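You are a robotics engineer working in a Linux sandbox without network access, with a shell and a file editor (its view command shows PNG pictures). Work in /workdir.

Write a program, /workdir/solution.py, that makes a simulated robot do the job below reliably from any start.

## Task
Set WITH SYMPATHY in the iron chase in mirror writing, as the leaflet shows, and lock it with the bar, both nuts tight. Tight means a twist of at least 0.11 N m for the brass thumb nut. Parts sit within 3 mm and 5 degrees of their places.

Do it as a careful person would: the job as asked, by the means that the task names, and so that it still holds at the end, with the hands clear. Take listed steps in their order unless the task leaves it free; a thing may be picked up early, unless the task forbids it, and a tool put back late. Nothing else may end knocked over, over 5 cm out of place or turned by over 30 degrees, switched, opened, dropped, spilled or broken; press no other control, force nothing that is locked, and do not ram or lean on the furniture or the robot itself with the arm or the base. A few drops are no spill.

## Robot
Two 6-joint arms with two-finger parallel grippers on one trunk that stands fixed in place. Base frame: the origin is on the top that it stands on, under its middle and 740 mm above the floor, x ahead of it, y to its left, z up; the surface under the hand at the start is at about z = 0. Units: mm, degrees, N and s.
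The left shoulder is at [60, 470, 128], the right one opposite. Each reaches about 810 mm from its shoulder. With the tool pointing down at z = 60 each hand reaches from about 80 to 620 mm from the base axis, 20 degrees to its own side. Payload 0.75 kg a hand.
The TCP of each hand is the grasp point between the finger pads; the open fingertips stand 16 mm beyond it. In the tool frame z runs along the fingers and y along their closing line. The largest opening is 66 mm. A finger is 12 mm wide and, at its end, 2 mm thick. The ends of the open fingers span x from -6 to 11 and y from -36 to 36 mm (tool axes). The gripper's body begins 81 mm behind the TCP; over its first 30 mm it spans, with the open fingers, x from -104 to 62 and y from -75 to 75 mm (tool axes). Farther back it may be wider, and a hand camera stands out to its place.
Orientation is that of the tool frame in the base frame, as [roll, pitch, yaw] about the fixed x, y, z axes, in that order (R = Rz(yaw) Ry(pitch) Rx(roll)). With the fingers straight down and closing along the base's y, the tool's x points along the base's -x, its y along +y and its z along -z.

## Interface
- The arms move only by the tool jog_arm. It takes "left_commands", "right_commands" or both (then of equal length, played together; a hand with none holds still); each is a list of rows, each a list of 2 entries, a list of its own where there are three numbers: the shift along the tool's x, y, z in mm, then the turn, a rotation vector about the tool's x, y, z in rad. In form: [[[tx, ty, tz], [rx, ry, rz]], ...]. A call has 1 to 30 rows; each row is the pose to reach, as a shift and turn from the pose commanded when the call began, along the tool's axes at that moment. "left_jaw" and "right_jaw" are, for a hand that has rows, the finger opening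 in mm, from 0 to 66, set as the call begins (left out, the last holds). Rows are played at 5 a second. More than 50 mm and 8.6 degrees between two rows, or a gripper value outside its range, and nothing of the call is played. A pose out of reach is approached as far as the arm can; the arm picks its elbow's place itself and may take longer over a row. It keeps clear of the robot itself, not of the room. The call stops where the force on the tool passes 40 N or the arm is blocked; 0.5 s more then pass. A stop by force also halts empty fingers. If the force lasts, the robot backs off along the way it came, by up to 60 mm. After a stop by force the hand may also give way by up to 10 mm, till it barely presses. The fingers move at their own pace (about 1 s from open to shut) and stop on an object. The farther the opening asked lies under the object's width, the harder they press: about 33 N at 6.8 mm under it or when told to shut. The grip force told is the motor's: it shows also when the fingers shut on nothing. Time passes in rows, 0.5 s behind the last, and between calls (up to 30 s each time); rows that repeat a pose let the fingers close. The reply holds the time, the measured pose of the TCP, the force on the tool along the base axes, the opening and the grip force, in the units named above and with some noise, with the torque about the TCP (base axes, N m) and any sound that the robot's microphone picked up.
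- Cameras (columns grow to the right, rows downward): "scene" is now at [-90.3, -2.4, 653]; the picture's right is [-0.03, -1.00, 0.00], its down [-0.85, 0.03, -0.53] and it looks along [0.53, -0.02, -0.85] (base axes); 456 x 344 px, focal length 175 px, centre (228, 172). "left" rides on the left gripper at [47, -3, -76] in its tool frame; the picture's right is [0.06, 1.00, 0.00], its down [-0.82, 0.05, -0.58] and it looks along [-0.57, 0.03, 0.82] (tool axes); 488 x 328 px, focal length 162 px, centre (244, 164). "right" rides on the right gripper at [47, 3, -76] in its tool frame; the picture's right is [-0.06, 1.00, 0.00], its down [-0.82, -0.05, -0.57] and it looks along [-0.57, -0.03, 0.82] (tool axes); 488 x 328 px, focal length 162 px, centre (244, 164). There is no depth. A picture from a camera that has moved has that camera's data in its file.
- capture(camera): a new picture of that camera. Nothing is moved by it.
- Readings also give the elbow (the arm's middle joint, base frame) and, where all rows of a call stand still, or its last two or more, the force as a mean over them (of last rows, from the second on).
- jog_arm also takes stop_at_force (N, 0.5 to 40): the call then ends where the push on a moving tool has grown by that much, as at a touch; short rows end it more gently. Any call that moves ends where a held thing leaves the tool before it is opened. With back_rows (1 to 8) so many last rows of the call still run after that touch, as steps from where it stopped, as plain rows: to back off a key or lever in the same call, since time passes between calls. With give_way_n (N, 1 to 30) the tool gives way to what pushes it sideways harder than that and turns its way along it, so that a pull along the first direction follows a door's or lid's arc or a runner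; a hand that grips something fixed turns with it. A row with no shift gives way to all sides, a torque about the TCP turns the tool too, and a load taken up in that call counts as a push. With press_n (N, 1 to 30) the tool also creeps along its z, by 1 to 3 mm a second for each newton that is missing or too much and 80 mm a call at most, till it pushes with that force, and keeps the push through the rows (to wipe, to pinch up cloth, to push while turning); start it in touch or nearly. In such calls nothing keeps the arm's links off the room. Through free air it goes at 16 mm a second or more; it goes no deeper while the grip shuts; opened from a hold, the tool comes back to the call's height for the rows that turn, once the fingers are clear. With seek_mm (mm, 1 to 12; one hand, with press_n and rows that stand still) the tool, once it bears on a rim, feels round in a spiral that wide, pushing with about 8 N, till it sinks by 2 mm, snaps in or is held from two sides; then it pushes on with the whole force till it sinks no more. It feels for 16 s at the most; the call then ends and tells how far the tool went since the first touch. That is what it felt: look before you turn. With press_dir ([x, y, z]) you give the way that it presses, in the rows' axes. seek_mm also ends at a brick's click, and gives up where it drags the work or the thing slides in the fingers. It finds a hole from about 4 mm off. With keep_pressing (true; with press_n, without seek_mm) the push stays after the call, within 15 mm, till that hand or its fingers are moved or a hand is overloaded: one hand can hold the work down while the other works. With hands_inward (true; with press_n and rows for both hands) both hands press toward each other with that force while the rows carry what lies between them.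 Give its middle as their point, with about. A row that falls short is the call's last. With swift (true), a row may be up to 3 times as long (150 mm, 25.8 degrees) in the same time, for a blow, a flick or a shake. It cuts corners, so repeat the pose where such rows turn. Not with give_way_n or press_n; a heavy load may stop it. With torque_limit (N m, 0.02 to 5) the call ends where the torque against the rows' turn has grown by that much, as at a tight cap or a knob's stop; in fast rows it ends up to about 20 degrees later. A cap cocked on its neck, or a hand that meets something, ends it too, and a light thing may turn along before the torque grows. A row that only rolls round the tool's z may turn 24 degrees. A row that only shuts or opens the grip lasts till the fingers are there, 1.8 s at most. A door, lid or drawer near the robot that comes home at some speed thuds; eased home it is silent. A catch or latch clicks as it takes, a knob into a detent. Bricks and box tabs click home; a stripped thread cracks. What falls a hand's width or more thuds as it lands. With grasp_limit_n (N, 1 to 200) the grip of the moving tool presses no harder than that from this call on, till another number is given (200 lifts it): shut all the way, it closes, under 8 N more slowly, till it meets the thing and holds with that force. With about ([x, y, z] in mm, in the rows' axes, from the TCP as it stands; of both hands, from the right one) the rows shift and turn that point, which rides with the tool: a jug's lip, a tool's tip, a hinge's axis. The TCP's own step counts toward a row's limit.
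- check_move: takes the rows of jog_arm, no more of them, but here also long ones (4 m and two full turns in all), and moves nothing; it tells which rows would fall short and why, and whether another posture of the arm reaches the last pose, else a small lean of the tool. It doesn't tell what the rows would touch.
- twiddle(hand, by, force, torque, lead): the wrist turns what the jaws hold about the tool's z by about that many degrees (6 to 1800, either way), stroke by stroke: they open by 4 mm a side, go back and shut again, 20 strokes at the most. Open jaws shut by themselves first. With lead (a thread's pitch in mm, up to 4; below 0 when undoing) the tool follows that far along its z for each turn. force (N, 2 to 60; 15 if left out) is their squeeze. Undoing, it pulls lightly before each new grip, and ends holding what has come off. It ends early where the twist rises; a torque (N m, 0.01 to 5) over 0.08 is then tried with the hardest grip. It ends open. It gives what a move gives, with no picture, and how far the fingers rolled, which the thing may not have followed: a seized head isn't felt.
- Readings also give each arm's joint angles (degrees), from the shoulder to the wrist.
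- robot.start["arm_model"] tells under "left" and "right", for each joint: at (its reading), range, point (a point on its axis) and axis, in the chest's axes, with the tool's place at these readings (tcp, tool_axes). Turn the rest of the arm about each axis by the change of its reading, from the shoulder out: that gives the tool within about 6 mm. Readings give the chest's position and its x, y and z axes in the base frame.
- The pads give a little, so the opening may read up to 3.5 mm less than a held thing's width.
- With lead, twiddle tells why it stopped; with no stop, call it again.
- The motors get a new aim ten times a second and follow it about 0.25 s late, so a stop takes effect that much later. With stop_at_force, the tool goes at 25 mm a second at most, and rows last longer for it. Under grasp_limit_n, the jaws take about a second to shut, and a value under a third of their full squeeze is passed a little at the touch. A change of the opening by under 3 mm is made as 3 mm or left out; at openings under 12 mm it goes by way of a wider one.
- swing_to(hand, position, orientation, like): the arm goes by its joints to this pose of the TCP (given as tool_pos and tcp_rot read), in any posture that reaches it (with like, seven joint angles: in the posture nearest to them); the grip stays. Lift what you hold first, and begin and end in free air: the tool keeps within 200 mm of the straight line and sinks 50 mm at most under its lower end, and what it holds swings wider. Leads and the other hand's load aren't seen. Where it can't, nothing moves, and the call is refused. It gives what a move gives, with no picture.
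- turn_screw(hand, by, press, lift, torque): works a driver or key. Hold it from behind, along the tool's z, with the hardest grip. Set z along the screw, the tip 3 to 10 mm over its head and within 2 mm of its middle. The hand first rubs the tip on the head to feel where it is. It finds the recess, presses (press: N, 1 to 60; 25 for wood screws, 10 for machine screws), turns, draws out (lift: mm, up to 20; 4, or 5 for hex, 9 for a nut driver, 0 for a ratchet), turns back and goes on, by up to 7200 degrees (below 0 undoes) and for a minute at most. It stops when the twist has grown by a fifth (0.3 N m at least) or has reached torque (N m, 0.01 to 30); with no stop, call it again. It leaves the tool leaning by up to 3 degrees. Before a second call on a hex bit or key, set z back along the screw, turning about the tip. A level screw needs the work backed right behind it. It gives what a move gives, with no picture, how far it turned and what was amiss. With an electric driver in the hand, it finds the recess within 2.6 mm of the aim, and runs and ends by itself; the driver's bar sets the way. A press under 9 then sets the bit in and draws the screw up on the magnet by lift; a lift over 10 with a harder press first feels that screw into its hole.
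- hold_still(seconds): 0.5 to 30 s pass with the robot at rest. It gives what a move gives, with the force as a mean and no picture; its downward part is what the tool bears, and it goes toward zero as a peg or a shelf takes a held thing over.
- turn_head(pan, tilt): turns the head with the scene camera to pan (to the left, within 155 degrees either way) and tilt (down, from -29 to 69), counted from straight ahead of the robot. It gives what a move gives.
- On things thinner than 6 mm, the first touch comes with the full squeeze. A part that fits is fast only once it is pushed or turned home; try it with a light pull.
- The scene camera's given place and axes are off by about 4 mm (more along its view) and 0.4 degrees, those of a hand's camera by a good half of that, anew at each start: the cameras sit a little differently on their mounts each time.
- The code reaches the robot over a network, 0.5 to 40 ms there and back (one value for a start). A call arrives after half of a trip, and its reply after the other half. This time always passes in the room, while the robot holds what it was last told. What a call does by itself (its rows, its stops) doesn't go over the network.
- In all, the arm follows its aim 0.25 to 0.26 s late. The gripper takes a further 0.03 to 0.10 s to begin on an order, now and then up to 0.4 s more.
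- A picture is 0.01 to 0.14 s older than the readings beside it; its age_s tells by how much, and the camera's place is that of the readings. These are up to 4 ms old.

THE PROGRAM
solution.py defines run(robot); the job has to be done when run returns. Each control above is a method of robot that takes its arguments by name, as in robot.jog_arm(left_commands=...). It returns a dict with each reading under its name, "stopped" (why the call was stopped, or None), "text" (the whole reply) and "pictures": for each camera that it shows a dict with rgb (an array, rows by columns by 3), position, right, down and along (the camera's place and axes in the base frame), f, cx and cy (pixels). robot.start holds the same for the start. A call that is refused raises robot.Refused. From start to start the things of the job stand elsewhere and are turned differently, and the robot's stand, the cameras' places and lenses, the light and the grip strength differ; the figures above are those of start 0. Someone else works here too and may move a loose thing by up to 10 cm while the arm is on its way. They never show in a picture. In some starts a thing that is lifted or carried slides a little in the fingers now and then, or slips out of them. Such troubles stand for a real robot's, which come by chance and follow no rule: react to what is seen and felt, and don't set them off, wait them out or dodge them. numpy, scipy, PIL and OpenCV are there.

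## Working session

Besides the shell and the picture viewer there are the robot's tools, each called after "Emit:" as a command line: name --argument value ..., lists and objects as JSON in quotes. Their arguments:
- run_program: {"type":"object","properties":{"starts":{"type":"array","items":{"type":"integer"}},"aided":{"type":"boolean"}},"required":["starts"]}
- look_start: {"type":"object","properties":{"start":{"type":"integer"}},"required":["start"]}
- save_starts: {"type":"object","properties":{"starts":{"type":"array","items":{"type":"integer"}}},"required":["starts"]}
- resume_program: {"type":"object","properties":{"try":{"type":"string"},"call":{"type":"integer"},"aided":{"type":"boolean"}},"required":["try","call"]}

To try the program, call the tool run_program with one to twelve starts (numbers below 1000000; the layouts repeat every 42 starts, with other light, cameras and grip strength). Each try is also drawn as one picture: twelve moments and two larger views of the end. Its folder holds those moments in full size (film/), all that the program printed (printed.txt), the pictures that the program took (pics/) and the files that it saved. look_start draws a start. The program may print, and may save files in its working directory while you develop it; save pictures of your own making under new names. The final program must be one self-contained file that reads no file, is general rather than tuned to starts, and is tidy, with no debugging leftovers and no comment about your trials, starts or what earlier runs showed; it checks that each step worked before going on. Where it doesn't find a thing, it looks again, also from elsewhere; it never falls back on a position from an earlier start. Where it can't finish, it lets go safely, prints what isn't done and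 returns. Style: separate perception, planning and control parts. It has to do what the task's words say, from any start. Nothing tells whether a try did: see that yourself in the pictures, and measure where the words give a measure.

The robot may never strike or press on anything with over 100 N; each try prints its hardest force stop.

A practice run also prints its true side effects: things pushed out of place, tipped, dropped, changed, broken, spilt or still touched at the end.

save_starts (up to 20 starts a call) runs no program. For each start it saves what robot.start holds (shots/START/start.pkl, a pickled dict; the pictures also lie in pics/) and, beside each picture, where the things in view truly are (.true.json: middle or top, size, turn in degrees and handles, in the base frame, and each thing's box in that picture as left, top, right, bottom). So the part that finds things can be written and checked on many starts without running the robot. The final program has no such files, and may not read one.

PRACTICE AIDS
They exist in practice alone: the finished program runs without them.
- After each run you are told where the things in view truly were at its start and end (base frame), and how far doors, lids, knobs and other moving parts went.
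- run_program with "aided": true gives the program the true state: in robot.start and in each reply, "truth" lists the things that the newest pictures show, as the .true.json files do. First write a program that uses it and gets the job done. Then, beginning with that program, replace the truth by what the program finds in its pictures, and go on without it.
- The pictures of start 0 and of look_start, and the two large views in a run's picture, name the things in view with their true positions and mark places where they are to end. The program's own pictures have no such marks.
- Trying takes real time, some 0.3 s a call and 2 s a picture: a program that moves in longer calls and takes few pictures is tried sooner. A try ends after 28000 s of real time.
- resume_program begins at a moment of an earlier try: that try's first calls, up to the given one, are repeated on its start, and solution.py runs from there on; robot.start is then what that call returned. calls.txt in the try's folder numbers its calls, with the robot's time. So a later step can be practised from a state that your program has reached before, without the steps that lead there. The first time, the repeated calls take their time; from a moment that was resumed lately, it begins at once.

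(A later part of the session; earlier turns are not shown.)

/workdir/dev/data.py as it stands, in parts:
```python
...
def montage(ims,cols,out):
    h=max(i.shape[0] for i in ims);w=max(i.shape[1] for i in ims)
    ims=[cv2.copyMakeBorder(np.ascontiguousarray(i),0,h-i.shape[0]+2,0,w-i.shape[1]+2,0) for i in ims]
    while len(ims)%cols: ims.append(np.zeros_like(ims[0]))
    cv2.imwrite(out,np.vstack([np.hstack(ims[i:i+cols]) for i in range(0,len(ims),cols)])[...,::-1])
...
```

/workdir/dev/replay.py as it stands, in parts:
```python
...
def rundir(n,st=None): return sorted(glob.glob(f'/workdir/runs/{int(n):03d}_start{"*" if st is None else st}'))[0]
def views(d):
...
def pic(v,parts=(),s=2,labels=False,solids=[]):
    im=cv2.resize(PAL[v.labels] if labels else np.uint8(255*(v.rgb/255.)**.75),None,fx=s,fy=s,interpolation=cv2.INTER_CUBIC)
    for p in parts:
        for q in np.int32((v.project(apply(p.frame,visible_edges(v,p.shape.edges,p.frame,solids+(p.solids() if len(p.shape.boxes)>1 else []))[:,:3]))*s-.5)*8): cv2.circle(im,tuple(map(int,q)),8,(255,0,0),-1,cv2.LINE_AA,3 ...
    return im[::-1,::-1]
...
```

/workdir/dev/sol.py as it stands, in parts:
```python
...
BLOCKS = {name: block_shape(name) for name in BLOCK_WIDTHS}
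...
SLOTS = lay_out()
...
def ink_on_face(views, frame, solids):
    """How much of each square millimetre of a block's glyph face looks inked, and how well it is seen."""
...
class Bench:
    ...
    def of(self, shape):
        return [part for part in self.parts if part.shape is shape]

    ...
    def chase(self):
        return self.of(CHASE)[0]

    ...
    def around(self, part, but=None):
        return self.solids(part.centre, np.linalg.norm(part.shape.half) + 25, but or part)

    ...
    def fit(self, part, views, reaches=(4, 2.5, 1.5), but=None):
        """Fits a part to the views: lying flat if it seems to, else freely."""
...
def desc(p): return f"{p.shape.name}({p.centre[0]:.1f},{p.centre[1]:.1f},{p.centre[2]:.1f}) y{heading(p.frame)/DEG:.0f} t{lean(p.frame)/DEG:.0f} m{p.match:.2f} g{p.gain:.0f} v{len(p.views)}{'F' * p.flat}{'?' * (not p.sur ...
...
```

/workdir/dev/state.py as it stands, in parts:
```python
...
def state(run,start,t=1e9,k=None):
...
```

View /workdir/tmp/o.png

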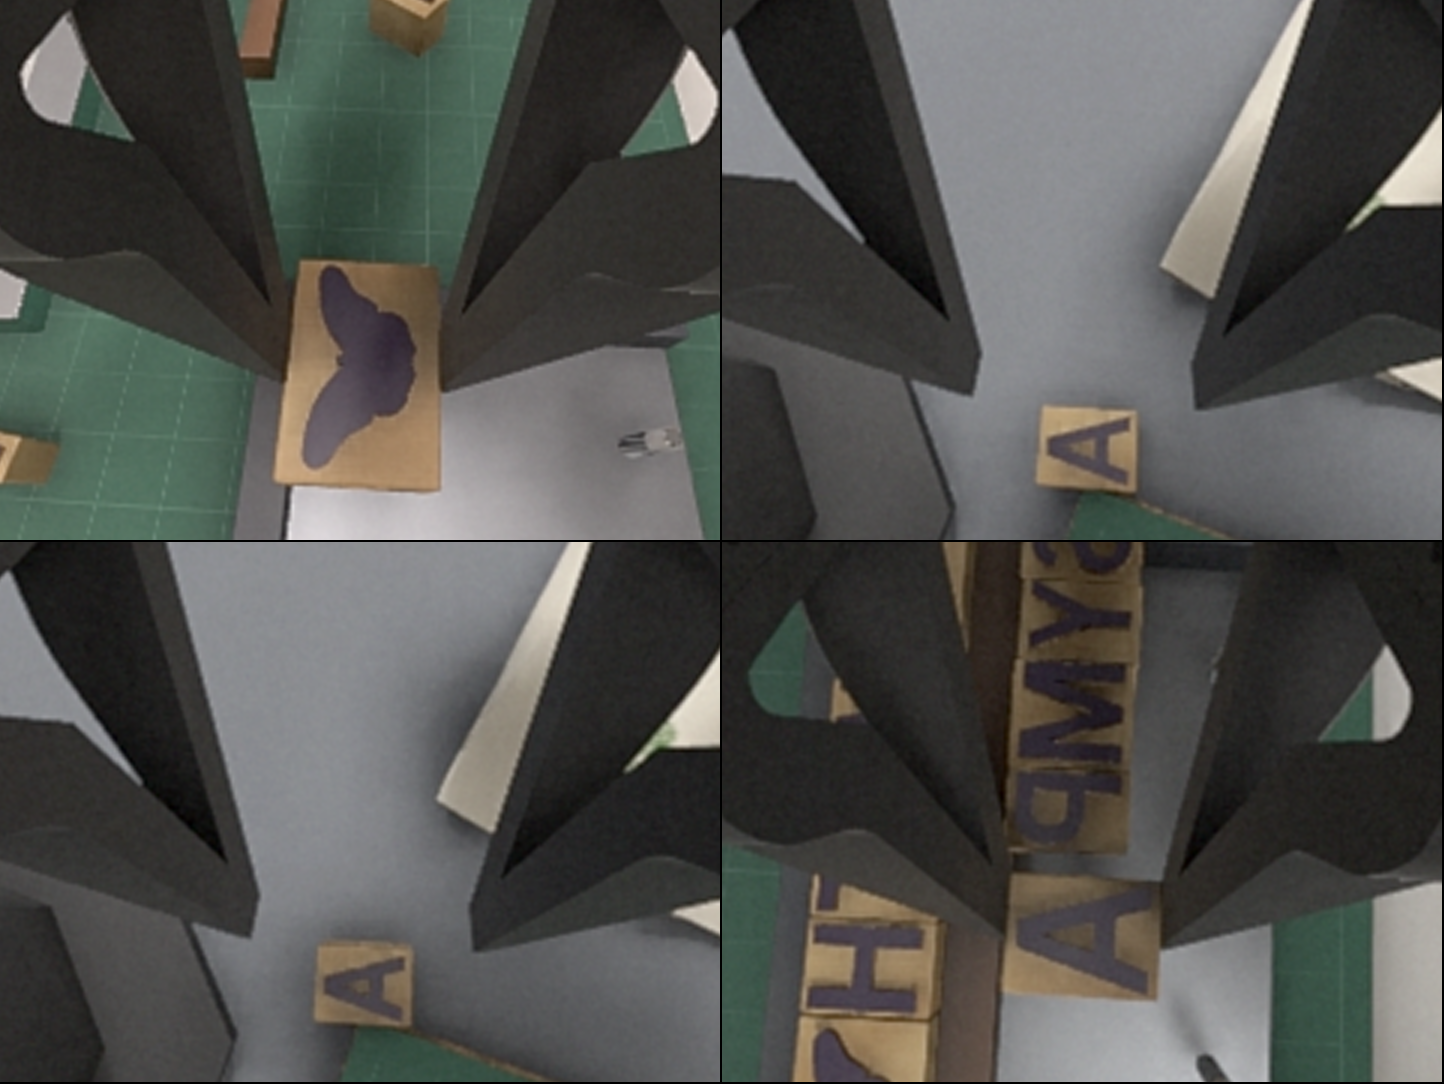

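```bash
cd /workdir; for s in 100 103 104 106 107 108 110 111 112; do echo == $s; grep -E 'bring\[-3|bring\[-2|bring\[1.5 [12]\.[0-9]|bring\[1\. |trouble' runs/028_start$s/dev.txt | grep -v 'bring\[-2\.[0-9] \|33.8' | cut -c5-100 | sed 's/  */ /g' | head -14; done; python3 - <<'E'
import sys; sys.path.insert(0,'/workdir/dev')
import sol
print([round(s.spare,2) for s in sol.SLOTS])
E
```

```text
== 100
bring[-32.8 3.4 1.5] t 247.6 [-1. -2. -1.2 -0.4 0.3 0.1] F [-4.9, -11.1, 2.4] o 28.9 27.
bring[-24.8 2.9 1.5] t 248.9 [-7.7 -1.3 -1.3 -0.7 0.5 0.7] F [-9.1, -16.0, 6.0] o 28.9 27.
ble the butterfly met something on its way
bring[-32.8 3.4 1.5] t 283.7 [-1.1 -1.1 0.9 -0. 0.2 0.2] F [-4.8, -10.1, 4.5] o 28.9 26.
bring[-24.8 2.9 1.5] t 285.0 [-8.7 -0. 0.1 -0.4 0.3 1. ] F [-7.6, -14.8, 5.8] o 28.9 26.
ble the butterfly met something on its way
bring[-32.8 3.4 1.5] t 320.1 [ 1.4 -1.3 -0.4 -0.1 -0.2 -0.4] F [-3.8, -6.5, 1.2] o 28.9 27.2
bring[-24.8 2.9 1.5] t 321.4 [-5.3 -0.5 -0.3 -0.3 0. 0.5] F [-7.4, -13.3, 5.2] o 28.9 27.
ble the butterfly met something on its way
bring[-32.8 3.4 1.5] t 398.2 [ 0.1 -1.9 0.5 -0. -0.1 -0.1] F [2.8, -6.1, -1.8] o 28.9 26.9
bring[-24.8 2.9 1.5] t 399.4 [-3. -1.2 -0.1 -0.2 0. -0.3] F [-3.4, 2.0, 0.3] o 28.9 26.8
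bring[1.5 2.5 1.5] t 401.8 [-2. -0.9 0.6 0.1 -0. -0.1] F [-4.9, 3.9, 0.4] o 28.9 27.2
bring[1. 0.9 1.5] t 402.7 [-1.4 0.1 -0.1 0.2 0.1 -0.1] F [-4.9, 4.1, 0.3] o 28.9 27.0
bring[-32.8 3.6 1.5] t 790.0 [ 0.7 -1.4 0. -0.3 -0.1 -0.2] F [2.3, -5.9, -2.3] o 28.9 26.9
== 103
ble the chase is not where it was
bring[-32.8 3.4 1.5] t 287.1 [-0.4 -1.6 -0.6 0.1 0. 0.2] F [3.8, -2.0, -1.1] o 28.9 28.1
bring[-24.8 2.9 1.5] t 288.3 [-4.4 -0.9 -0.6 0.2 0.6 -0.6] F [-5.3, 2.0, 2.1] o 28.9 28.3
ble the butterfly met something on its way
bring[-32.8 3.4 1.5] t 323.8 [ 0. -0.6 0.1 -0.2 0. -0.4] F [2.7, -3.2, -1.1] o 28.9 27.9
bring[-24.8 2.9 1.5] t 324.9 [-1.1 0. -0.8 0.2 0. -0.3] F [-2.4, 1.1, -0.1] o 28.9 28.3
bring[1.5 2.5 1.5] t 327.1 [-1.2 0.4 -1.2 0.3 0.2 -0.3] F [-5.3, 2.4, 0.7] o 28.9 28.0
bring[1. 0.9 1.5] t 328.0 [-0.7 0.6 -0.4 0.2 0.1 0.1] F [-1.0, 2.2, -0.8] o 28.9 28.0
bring[-32.8 3.6 1.5] t 885.0 [-0.1 -2. 2. -0.3 -0.2 0. ] F [1.8, -2.7, -2.0] o 28.9 28.1
bring[-24.8 3.1 1.5] t 886.1 [-1.1 0.3 1.1 -0.2 -0.1 0. ] F [-1.9, 2.0, 0.1] o 28.9 28.3
bring[1.5 2.7 1.5] t 888.4 [-2. 0.6 0.4 -0.3 -0.1 0.1] F [-2.6, 2.2, 0.1] o 28.9 27.6
bring[1. 1. 1.5] t 889.3 [-1.4 0.7 1.2 0. -0.1 0.1] F [-1.5, 3.2, -0.8] o 28.9 28.2
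== 104
bring[-32.8 3.4 1.5] t 303.4 [-0.1 -2.3 -1.3 0.1 0.2 -0.1] F [2.7, -5.8, -1.1] o 28.9 32.7
bring[-24.8 2.9 1.5] t 304.7 [-1.4 -1.6 -0.5 -0.3 0. -0.3] F [-2.0, 3.2, -0.2] o 28.9 33.3
bring[1.5 2.5 1.5] t 306.8 [-2.1 -1.6 -0.4 -0. 0.3 0. ] F [-4.4, 3.4, -0.1] o 28.9 33.2
bring[1. 0.9 1.5] t 307.7 [-1.8 -1. 0.2 -0.1 0.2 0.1] F [-3.3, 1.8, -0.7] o 28.9 33.3
bring[-32.8 3.6 1.5] t 571.7 [-0.7 -2.7 -1.1 -0.1 0.1 -0.1] F [-2.8, -9.1, 0.7] o 28.9 33.1
bring[-24.8 3.1 1.5] t 573.0 [-0.6 -2. -1.4 -0.3 0.1 0. ] F [-2.9, -7.4, 0.2] o 28.9 33.4
bring[1.5 2.7 1.5] t 575.1 [-1.9 -1.5 -0.9 -0.4 0.3 0.1] F [-4.3, -10.0, 0.5] o 28.9 33.3
bring[1. 1. 1.5] t 576.3 [-1.4 0.1 -1. -0.4 0.3 0.1] F [1.9, 5.2, 0.2] o 28.9 32.9
== 106
bring[-32.8 3.4 1.5] t 223.5 [ 1.3 -1.4 -0.1 -0.1 -0.1 0. ] F [4.3, -4.3, -1.8] o 28.8 26.3
bring[-24.8 2.9 1.5] t 224.7 [ 0.3 -0.8 0.4 -0.1 -0.3 -0.1] F [-2.7, 0.7, -1.4] o 28.8 26.4
bring[1.5 2.5 1.5] t 226.8 [-0.7 -0.7 -0.2 -0. 0.1 -0.1] F [-3.5, 1.4, -0.4] o 28.8 26.1
bring[1. 0.9 1.5] t 227.7 [-0.3 0.6 -0.2 0.2 0. -0. ] F [-2.4, 0.9, -0.8] o 28.8 26.4
bring[-32.8 3.6 1.5] t 488.2 [ 0.7 -1.5 0.3 -0.4 -0.3 -0.2] F [-0.4, -2.5, 0.2] o 28.8 25.8
bring[-24.8 3.1 1.5] t 489.5 [-0.8 -1.1 0.8 -0.2 -0.2 0.2] F [-3.0, -0.2, 0.1] o 28.8 26.0
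bring[1.5 2.7 1.5] t 491.6 [-1.3 -0.9 0.5 -0. -0.1 -0.1] F [-3.9, -0.6, -0.1] o 28.8 26.2
bring[1. 1. 1.5] t 492.5 [-0.7 0.5 -0.2 0.1 0.1 0.1] F [-4.2, 1.4, 1.9] o 28.8 26.3
== 107
bring[-32.8 3.4 1.5] t 238.8 [ 0.8 -1.5 0. -0.3 -0.2 -0.1] F [3.8, -5.0, -0.3] o 29.0 30.0
bring[-24.8 2.9 1.5] t 240.0 [-2. -1.3 0.2 -0.2 -0.1 -0.2] F [-2.5, 1.9, -0.5] o 29.0 29.9
bring[1.5 2.5 1.5] t 242.2 [-2.2 -1.2 0.5 0.2 0.1 -0.1] F [-4.2, 3.0, 0.0] o 29.0 29.5
bring[1. 0.9 1.5] t 243.1 [-1.6 -1.4 0. -0. -0. -0.2] F [-2.7, 1.9, 0.8] o 29.0 29.0
ble the right arm was stopped: out of reach
ble no free way for the right arm
ble no free way for the right arm
ble no free way for the right arm
ble no free way for the right arm
ble no free way for the right arm
ble no free way for the right arm
ble no free way for the right arm
== 108
bring[-32.8 3.4 1.5] t 206.8 [ 0.4 -0.7 -0.4 -0.1 0.1 -0.2] F [1.6, -4.1, -0.2] o 28.9 27.9
bring[-24.8 2.9 1.5] t 208.0 [-1.6 -0.3 -0.6 0.1 0.1 -0.4] F [-3.6, 3.2, 1.5] o 28.9 28.0
bring[1.5 2.5 1.5] t 210.1 [-2.1 -1.2 -0.4 0.2 0.1 -0.4] F [-3.5, 2.9, 0.9] o 28.9 28.7
bring[1. 0.9 1.5] t 211.0 [-1.5 -0.2 -0.2 0.2 0.2 -0.1] F [-4.5, 3.4, 1.4] o 28.9 27.7
== 110
ble the T was not where it had been seen
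bring[-32.8 3.4 1.5] t 261.9 [-0.5 -1.6 -0.5 -0.2 -0.1 -0.1] F [1.2, -2.9, 0.0] o 28.9 21.1
bring[-24.8 2.9 1.5] t 263.1 [-1.2 -1. -0.1 -0.2 0. -0.2] F [-3.7, -0.2, -1.1] o 28.9 20.
bring[1.5 2.5 1.5] t 265.3 [-1.3 -0.5 -0.1 -0.4 0.1 -0.2] F [-3.9, 0.0, 0.1] o 28.9 21.1
bring[1. 0.9 1.5] t 266.2 [-0.4 0.4 -0.7 0.1 0.3 0.1] F [-3.0, 1.8, 0.7] o 28.9 21.0
bring[-32.8 3.6 1.5] t 610.3 [-0.9 -1.6 1.3 -0.4 -0.1 -0.1] F [2.6, -4.2, -0.6] o 28.9 21.0
bring[-24.8 3.1 1.5] t 611.7 [-2.2 -0.8 0.3 -0.4 0.2 -0.3] F [-2.7, 0.7, 0.6] o 28.9 20.9
bring[1.5 2.7 1.5] t 613.8 [-1.4 -0.1 -0.7 -0.4 0.1 -0.1] F [-2.4, 2.5, -0.3] o 28.9 20.8
bring[1. 1. 1.5] t 614.7 [-1.1 -0.1 -0.3 -0.2 0.1 -0. ] F [-1.9, 2.3, -0.5] o 28.9 20.9
== 111
bring[-32.8 3.4 1.5] t 261.8 [-0.6 -2.2 -0.5 0.1 -0.1 0.1] F [3.7, -6.7, -0.6] o 28.8 33.1
bring[-24.8 2.9 1.5] t 263.3 [-2. -1.8 -0.9 0.2 0.1 0. ] F [-3.2, 4.7, -0.3] o 28.8 32.7
bring[1.5 2.5 1.5] t 265.4 [-1.9 -1.1 -0.9 0.3 0.2 -0. ] F [-3.7, 5.7, -0.7] o 28.8 32.7
bring[1. 0.9 1.5] t 266.6 [-1.1 -1.5 0.8 -0. 0.2 -0. ] F [-1.1, 0.2, -0.9] o 28.8 32.9
== 112
bring[-32.8 3.4 1.5] t 305.5 [-0.1 -2.3 0.4 -0.2 0.2 0.1] F [3.4, -6.2, -2.6] o 28.8 33.2
bring[-24.8 2.9 1.5] t 306.6 [-1.5 -2. 0.5 -0.2 0.3 -0.1] F [-1.1, 1.5, 0.2] o 28.8 32.6
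bring[1.5 2.5 1.5] t 308.8 [-1. -1.5 0.6 -0.1 0.3 -0.2] F [-3.6, 1.4, -0.1] o 28.8 32.9
bring[1. 0.9 1.5] t 309.7 [-0.5 -0. 0.6 -0.1 0.4 -0.1] F [-0.6, 0.2, 0.1] o 28.8 33.0
ble the left arm was stopped: out of reach
ble the left arm was stopped: out of reach
ble the left arm was stopped: stopped in row 4 (left hand): the force on the tool changed by as 
ble the A was not where it had been seen
bring[-32.8 3.6 1.5] t 759.3 [-0.5 -1.8 0.1 -0.2 0.1 -0.1] F [1.9, -5.3, -2.0] o 28.8 32.7
bring[-24.8 3.1 1.5] t 760.5 [-1.8 -1.3 -0.1 -0.1 -0.1 -0.3] F [-1.8, 1.5, -0.1] o 28.8 33.3
bring[1.5 2.7 1.5] t 762.6 [-1.5 -1. -0.3 -0.1 -0.1 -0.2] F [-2.9, 2.0, -0.5] o 28.8 33.1
bring[1. 1. 1.5] t 763.6 [-0.6 0. -0.1 0.2 0.2 0. ] F [-2.8, 1.8, -0.7] o 28.8 32.9
[np.float64(128.28), np.float64(99.25), np.float64(87.43), np.float64(68.4), np.float64(46.38), np.float64(1.85), np.float64(53.05), np.float64(154.78), np.float64(133.8), np.float64(106.68), np.float64(87.05), np.float64(64.08), np.float64(45.05), np.float64(23.03), np.float64(2.05), np.float64(9.0), 0, 0, 0]
```

```bash
cd /workdir; grep -h -i -E '^trouble' runs/028_*/dev.txt | cut -c1-90 | sort | uniq -c | sort -rn; grep -h 'held m' runs/028_*/dev.txt | awk '{gsub(/[\[\]]/," "); d=sqrt($5*$5+$7*$7); if (d>1.8 || $9>3 || $9<-3) print}' | cut -c1-100 | head -30; cat dev/replay.py
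```

```text
     75 TROUBLE no way was found to grip a part
      7 trouble no free way for the right arm
      7 TROUBLE no free way for the right arm
      4 trouble the left arm was stopped: out of reach
      4 trouble the butterfly met something on its way
      4 TROUBLE the left arm was stopped: out of reach
      4 TROUBLE the butterfly met something on its way
      1 trouble the right arm was stopped: out of reach
      1 trouble the left arm was stopped: stopped in row 4 (left hand): the force on the tool chan
      1 trouble the chase is not where it was
      1 trouble the T was not where it had been seen
      1 trouble the A was not where it had been seen
      1 TROUBLE the strip does not lie flat in the chase
      1 TROUBLE the right arm was stopped: out of reach
      1 TROUBLE the left arm was stopped: stopped in row 4 (left hand): the force on the tool chan
      1 TROUBLE the chase is not where it was
      1 TROUBLE the T was not where it had been seen
      1 TROUBLE the A was not where it had been seen
    held m0.76 n82 0  -0.15 -0.13 -0.08  0.13 -3.34 -0.71  28.9
    held m0.72 n84 0   -1.03  -0.04  -0.22   0.09 -13.33  -0.29  27.9
    held m0.53 n78 1   2.17  0.03 -0.21  0.03 13.86 -0.16  28.9
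    held m0.49 n89 1  -0.18  0.01 -1.18  0.02 -4.59 -0.11  28.9
    held m0.81 n68 1   -0.26  -0.    -0.82   0.05 -10.2   -0.19  29.0
    held m0.86 n56 1   1.15 -0.06  6.37 -0.04  2.61 -0.02  19.9
    held m0.55 n72 1   0.41 -0.05 -2.11  0.04  0.85 -0.29  28.9
    held m0.79 n61 0  -1.61 -0.   -0.81 -0.04 -1.15  0.11  28.9
    held m0.78 n62 0  -1.69 -0.05 -0.79 -0.05 -1.46  0.04  28.9
    held m0.66 n73 1   0.94 -0.03 -1.89 -0.03  0.85  0.05  28.9
import sys,glob; sys.path.insert(0,'/workdir/dev')
from data import *
import sol
class End(Exception): pass
class Replay:
    class Refused(Exception): pass
    def __init__(s,d,stop=None):
        s.L=[e for e in load(d) if not e[0].startswith('note')]; s.start=s.L[0][2]; s.i=1; s.stop=stop
    def note(s,*a,**k): pass
    def __getattr__(s,name):
        def f(**k):
            if name=='check_move' and (s.i>=len(s.L) or not s.L[s.i][0].endswith('check_move')): return {'text':'ok'}
            while name!='check_move' and s.i<len(s.L) and s.L[s.i][0].endswith('check_move'): s.i+=1
            if s.i>=len(s.L) or (s.stop and s.i>=s.stop): raise End()
            n,_,r=s.L[s.i]; s.i+=1
            if n=='refused:'+name: raise s.Refused(r)
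            if n!=name: raise End(f'diverged at {s.i}: {n} vs {name}')
            return r
        return f
def rundir(n,st=None): return sorted(glob.glob(f'/workdir/runs/{int(n):03d}_start{"*" if st is None else st}'))[0]
def views(d):
    L=load(d); V=[]; i=0
    for n,k,r in L:
        if not n.startswith('note'): i+=1
        if isinstance(r,dict) and 'clock' in r: clock=r['clock']
        if n=='capture': last=r['pictures'].get(k['camera'])
        if n=='note:view':
            v=View(last['rgb'],k['frame'],k['lens']); v.__dict__.update({a:b for a,b in k.items() if a not in('frame','lens')}); v.call=i-1; v.clock=clock; V.append(v)
    cast={h:np.median([c for c in (v.colour_cast() for v in V if v.hand==h) if c is not None] or [np.ones(3)],0) for h in ('left','right')}
    for v in V: v.classify(cast[v.hand],v.mount,v.opening)
    return V
def pic(v,parts=(),s=2,labels=False,solids=[]):
    im=cv2.resize(PAL[v.labels] if labels else np.uint8(255*(v.rgb/255.)**.75),None,fx=s,fy=s,interpolation=cv2.INTER_CUBIC)
    for p in parts:
        for q in np.int32((v.project(apply(p.frame,visible_edges(v,p.shape.edges,p.frame,solids+(p.solids() if len(p.shape.boxes)>1 else []))[:,:3]))*s-.5)*8): cv2.circle(im,tuple(map(int,q)),8,(255,0,0),-1,cv2.LINE_AA,3)
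    return im[::-1,::-1]
if __name__=='__main__':
    # replay.py run start t0 t1 [out] : pictures between two clock times
    V=[v for v in views(rundir(sys.argv[1],sys.argv[2])) if float(sys.argv[3])<=v.clock<=float(sys.argv[4])]
    print([(v.clock,v.kind,v.call) for v in V]); s=float(sys.argv[5]) if len(sys.argv)>5 else 1
    montage([pic(v,s=s) for v in V[:6]],2 if s>1 or len(V)<5 else 3,'/workdir/tmp/o.png')
```

```bash
cd /workdir; cat > tmp/d8.py <<'E'
import sys; sys.path.insert(0,'/workdir/dev')
from state import *
from sol import *
for start,t0,t1 in ((102,172,200),(105,184,205),(101,142,150)):
    V=[v for v in views(rundir(28,start)) if t0<=v.clock<=t1][:4]
    sc,st=state(28,start,t0); b=sc.bench
    I=b.of(BLOCKS['I'])[0]; exp=b.chase.frame@SLOTS[2].frame
    print(start,[(v.clock,v.kind) for v in V])
    for vs in [[v] for v in V]+[V]:
        I.frame=exp; I.flat=False; b.fit(I,vs,(5,3,2,1.5))
        ink,w=ink_on_face(vs,I.frame,b.around(I)); g=I.shape.ink
        print('  ',len(vs),desc(I),f'n{I.support:.0f}', 'ink',round(w@(g*(2*ink-g))/(g@g),2), round(w@(g*g)/(g@g),2))
    I.frame=exp
    if start==102: montage([pic(v,[I],s=3,solids=b.around(I))[3*70:3*250,3*124:3*364] for v in V],2,'/workdir/tmp/o.png')
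E
python3 tmp/d8.py
```

```text
Not done: the I could not be set
102 [(178.0, 'rest'), (180.4, 'rest'), (183.4, 'rest'), (185.7, 'rest')]
   1 I(-5.0,-6.5,28.8) y-90 t0 m0.39 g1 v1F? n51 ink 0.7 0.78
   1 I(-3.5,-4.2,28.9) y-91 t6 m0.56 g13 v1? n69 ink 0.6 0.43
   1 I(-5.2,-7.0,28.8) y-89 t0 m0.37 g-1 v1F? n70 ink 0.21 0.48
   1 I(-4.3,-3.9,28.8) y-92 t0 m0.59 g13 v1F? n58 ink 0.25 0.16
   4 I(-4.9,-6.6,28.8) y-89 t0 m0.31 g-21 v4F? n249 ink 0.74 0.86
Not done: the I could not be set
105 [(189.9, 'rest'), (191.8, 'rest'), (193.2, 'rest'), (196.7, 'rest')]
   1 I(-5.1,-5.1,28.8) y-91 t0 m0.42 g2 v1F? n50 ink 0.08 0.04
   1 I(-5.2,-6.9,28.8) y-89 t0 m0.41 g2 v1F? n69 ink -0.26 0.35
   1 I(-6.1,-7.4,28.8) y-88 t0 m0.35 g-2 v1F? n64 ink -0.22 0.32
   1 I(-4.8,-6.0,28.8) y-91 t0 m0.32 g-5 v1F? n69 ink -0.35 0.4
   4 I(-5.1,-6.8,28.8) y-88 t0 m0.31 g-21 v4F? n254 ink -0.49 0.64
Not done: the I could not be set
101 [(148.0, 'rest')]
   1 I(-5.0,-8.7,28.6) y-84 t6 m0.64 g17 v1 n63 ink 0.49 0.78
   1 I(-5.0,-8.7,28.6) y-84 t6 m0.64 g17 v1 n63 ink 0.49 0.78
```

View /workdir/tmp/o.png

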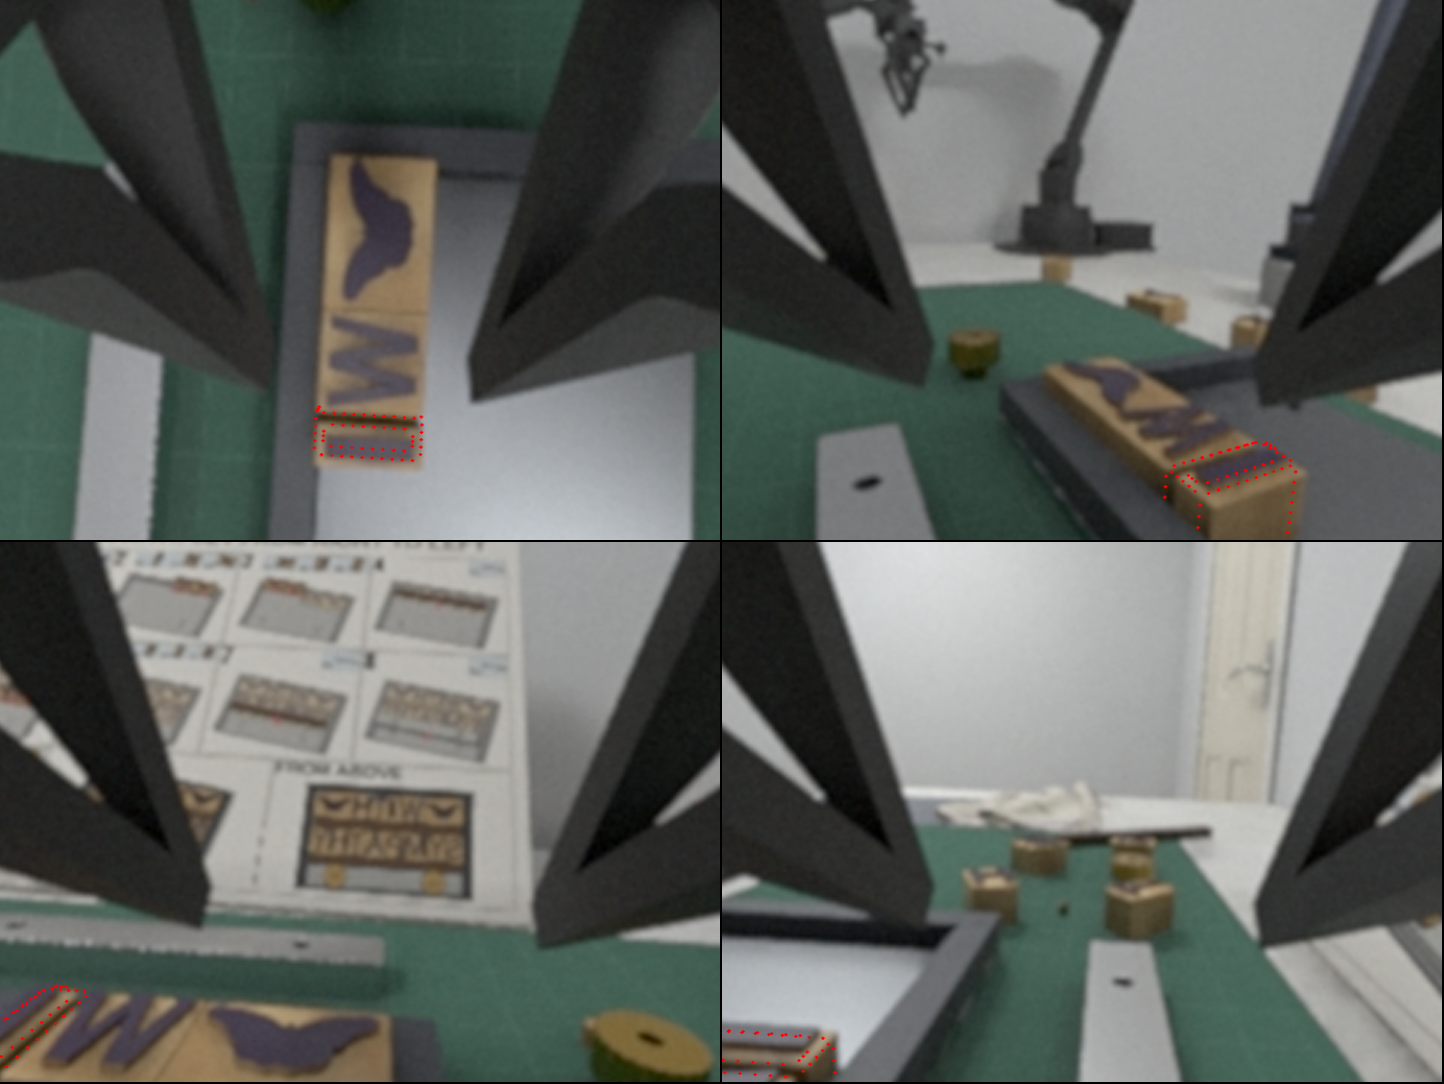

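```bash
cd /workdir; grep -h '      row' runs/028_*/dev.txt | sed 's/[][mn]/ /g' | awk '{n++; if ($3<0.5 || $5<-1.5 || $6>2.5|| $6<-1.5 || $7>2 || $7<-2) print} END {print n}' | head -30; grep -h '    rest' runs/028_*/dev.txt | grep -o ' m0\.[0-9]*' | cut -c3-5 | sort | uniq -c;  grep -h '    chase' runs/028_*/dev.txt | awk '{print $3, substr($7,1,4)}' | sort | uniq -c
```

```text
      row 0  0.44  7  -0.58  0.37  0.07 
      row 0  0.25  3  -1.11 -0.67 -1.29 
      row 0  0.39  3  -0.93  1.25  2.18 
      row 3  0.61  53  -0.41 -0.08 -2.08 
      row 7  0.18  1  -1.03 -0.09  0.36 
      row 8  0.46  6  -1.03  0.   -0.42 
      row 10  0.60  61  0.05 0.23 2.79 
      row 13  0.30  2  -0.69 -0.43 -0.29 
      row 14  0.40  2  -0.13  0.79  0.33 
      row 1  0.80  79  -1.85  0.25 -0.22 
      row 0  0.39  6  -0.28  0.9   0.82 
      row 7  0.31  1  -0.41  0.96 -0.49 
      row 8  0.22  1  -1.01  0.93  0.48 
      row 13  0.48  12  -0.34  1.72  0.81 
      row 14  0.00  0  -1.12  0.78  0.9  
      row 0  0.43  7  -0.85  1.43  0.03 
      row 1  0.59  83  -2.15 -0.1   0.33 
      row 3  0.56  50  -0.76  0.18  2.03 
      row 0  0.39  8  -0.26  1.46  0.95 
      row 0  0.33  4  0.11 1.29 1.02 
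      row 7  0.15  1  -0.73 -0.56 -0.1  
      row 8  0.00  0  -0.19  0.44  0.5  
      row 14  0.00  0  -0.58  1.99 -0.74 
      row 0  0.38  2  -1.08  0.93  0.97 
      row 3  0.49  53  -0.58  0.32  0.07 
      row 2  0.48  50  -0.97 -0.02  1.06 
      row 7  0.38  3  -0.32  0.3   0.15 
      row 8  0.13  1  -0.05  0.36  1.06 
      row 12  0.62  52  -0.92  0.37 -3.09 
      row 13  0.46  11  0.28 1.63 0.95 
      1 0.2
      2 0.3
      3 0.4
      5 0.5
     26 0.6
     77 0.7
    114 0.8
     35 0.9
      1 0 m0.4
      1 0 m0.5
     28 0 m0.6
    119 0 m0.7
    169 0 m0.8
     15 0 m0.9
      2 1 m0.6
     18 1 m0.7
     30 1 m0.8
      2 1 m0.9
     34 t0 
```

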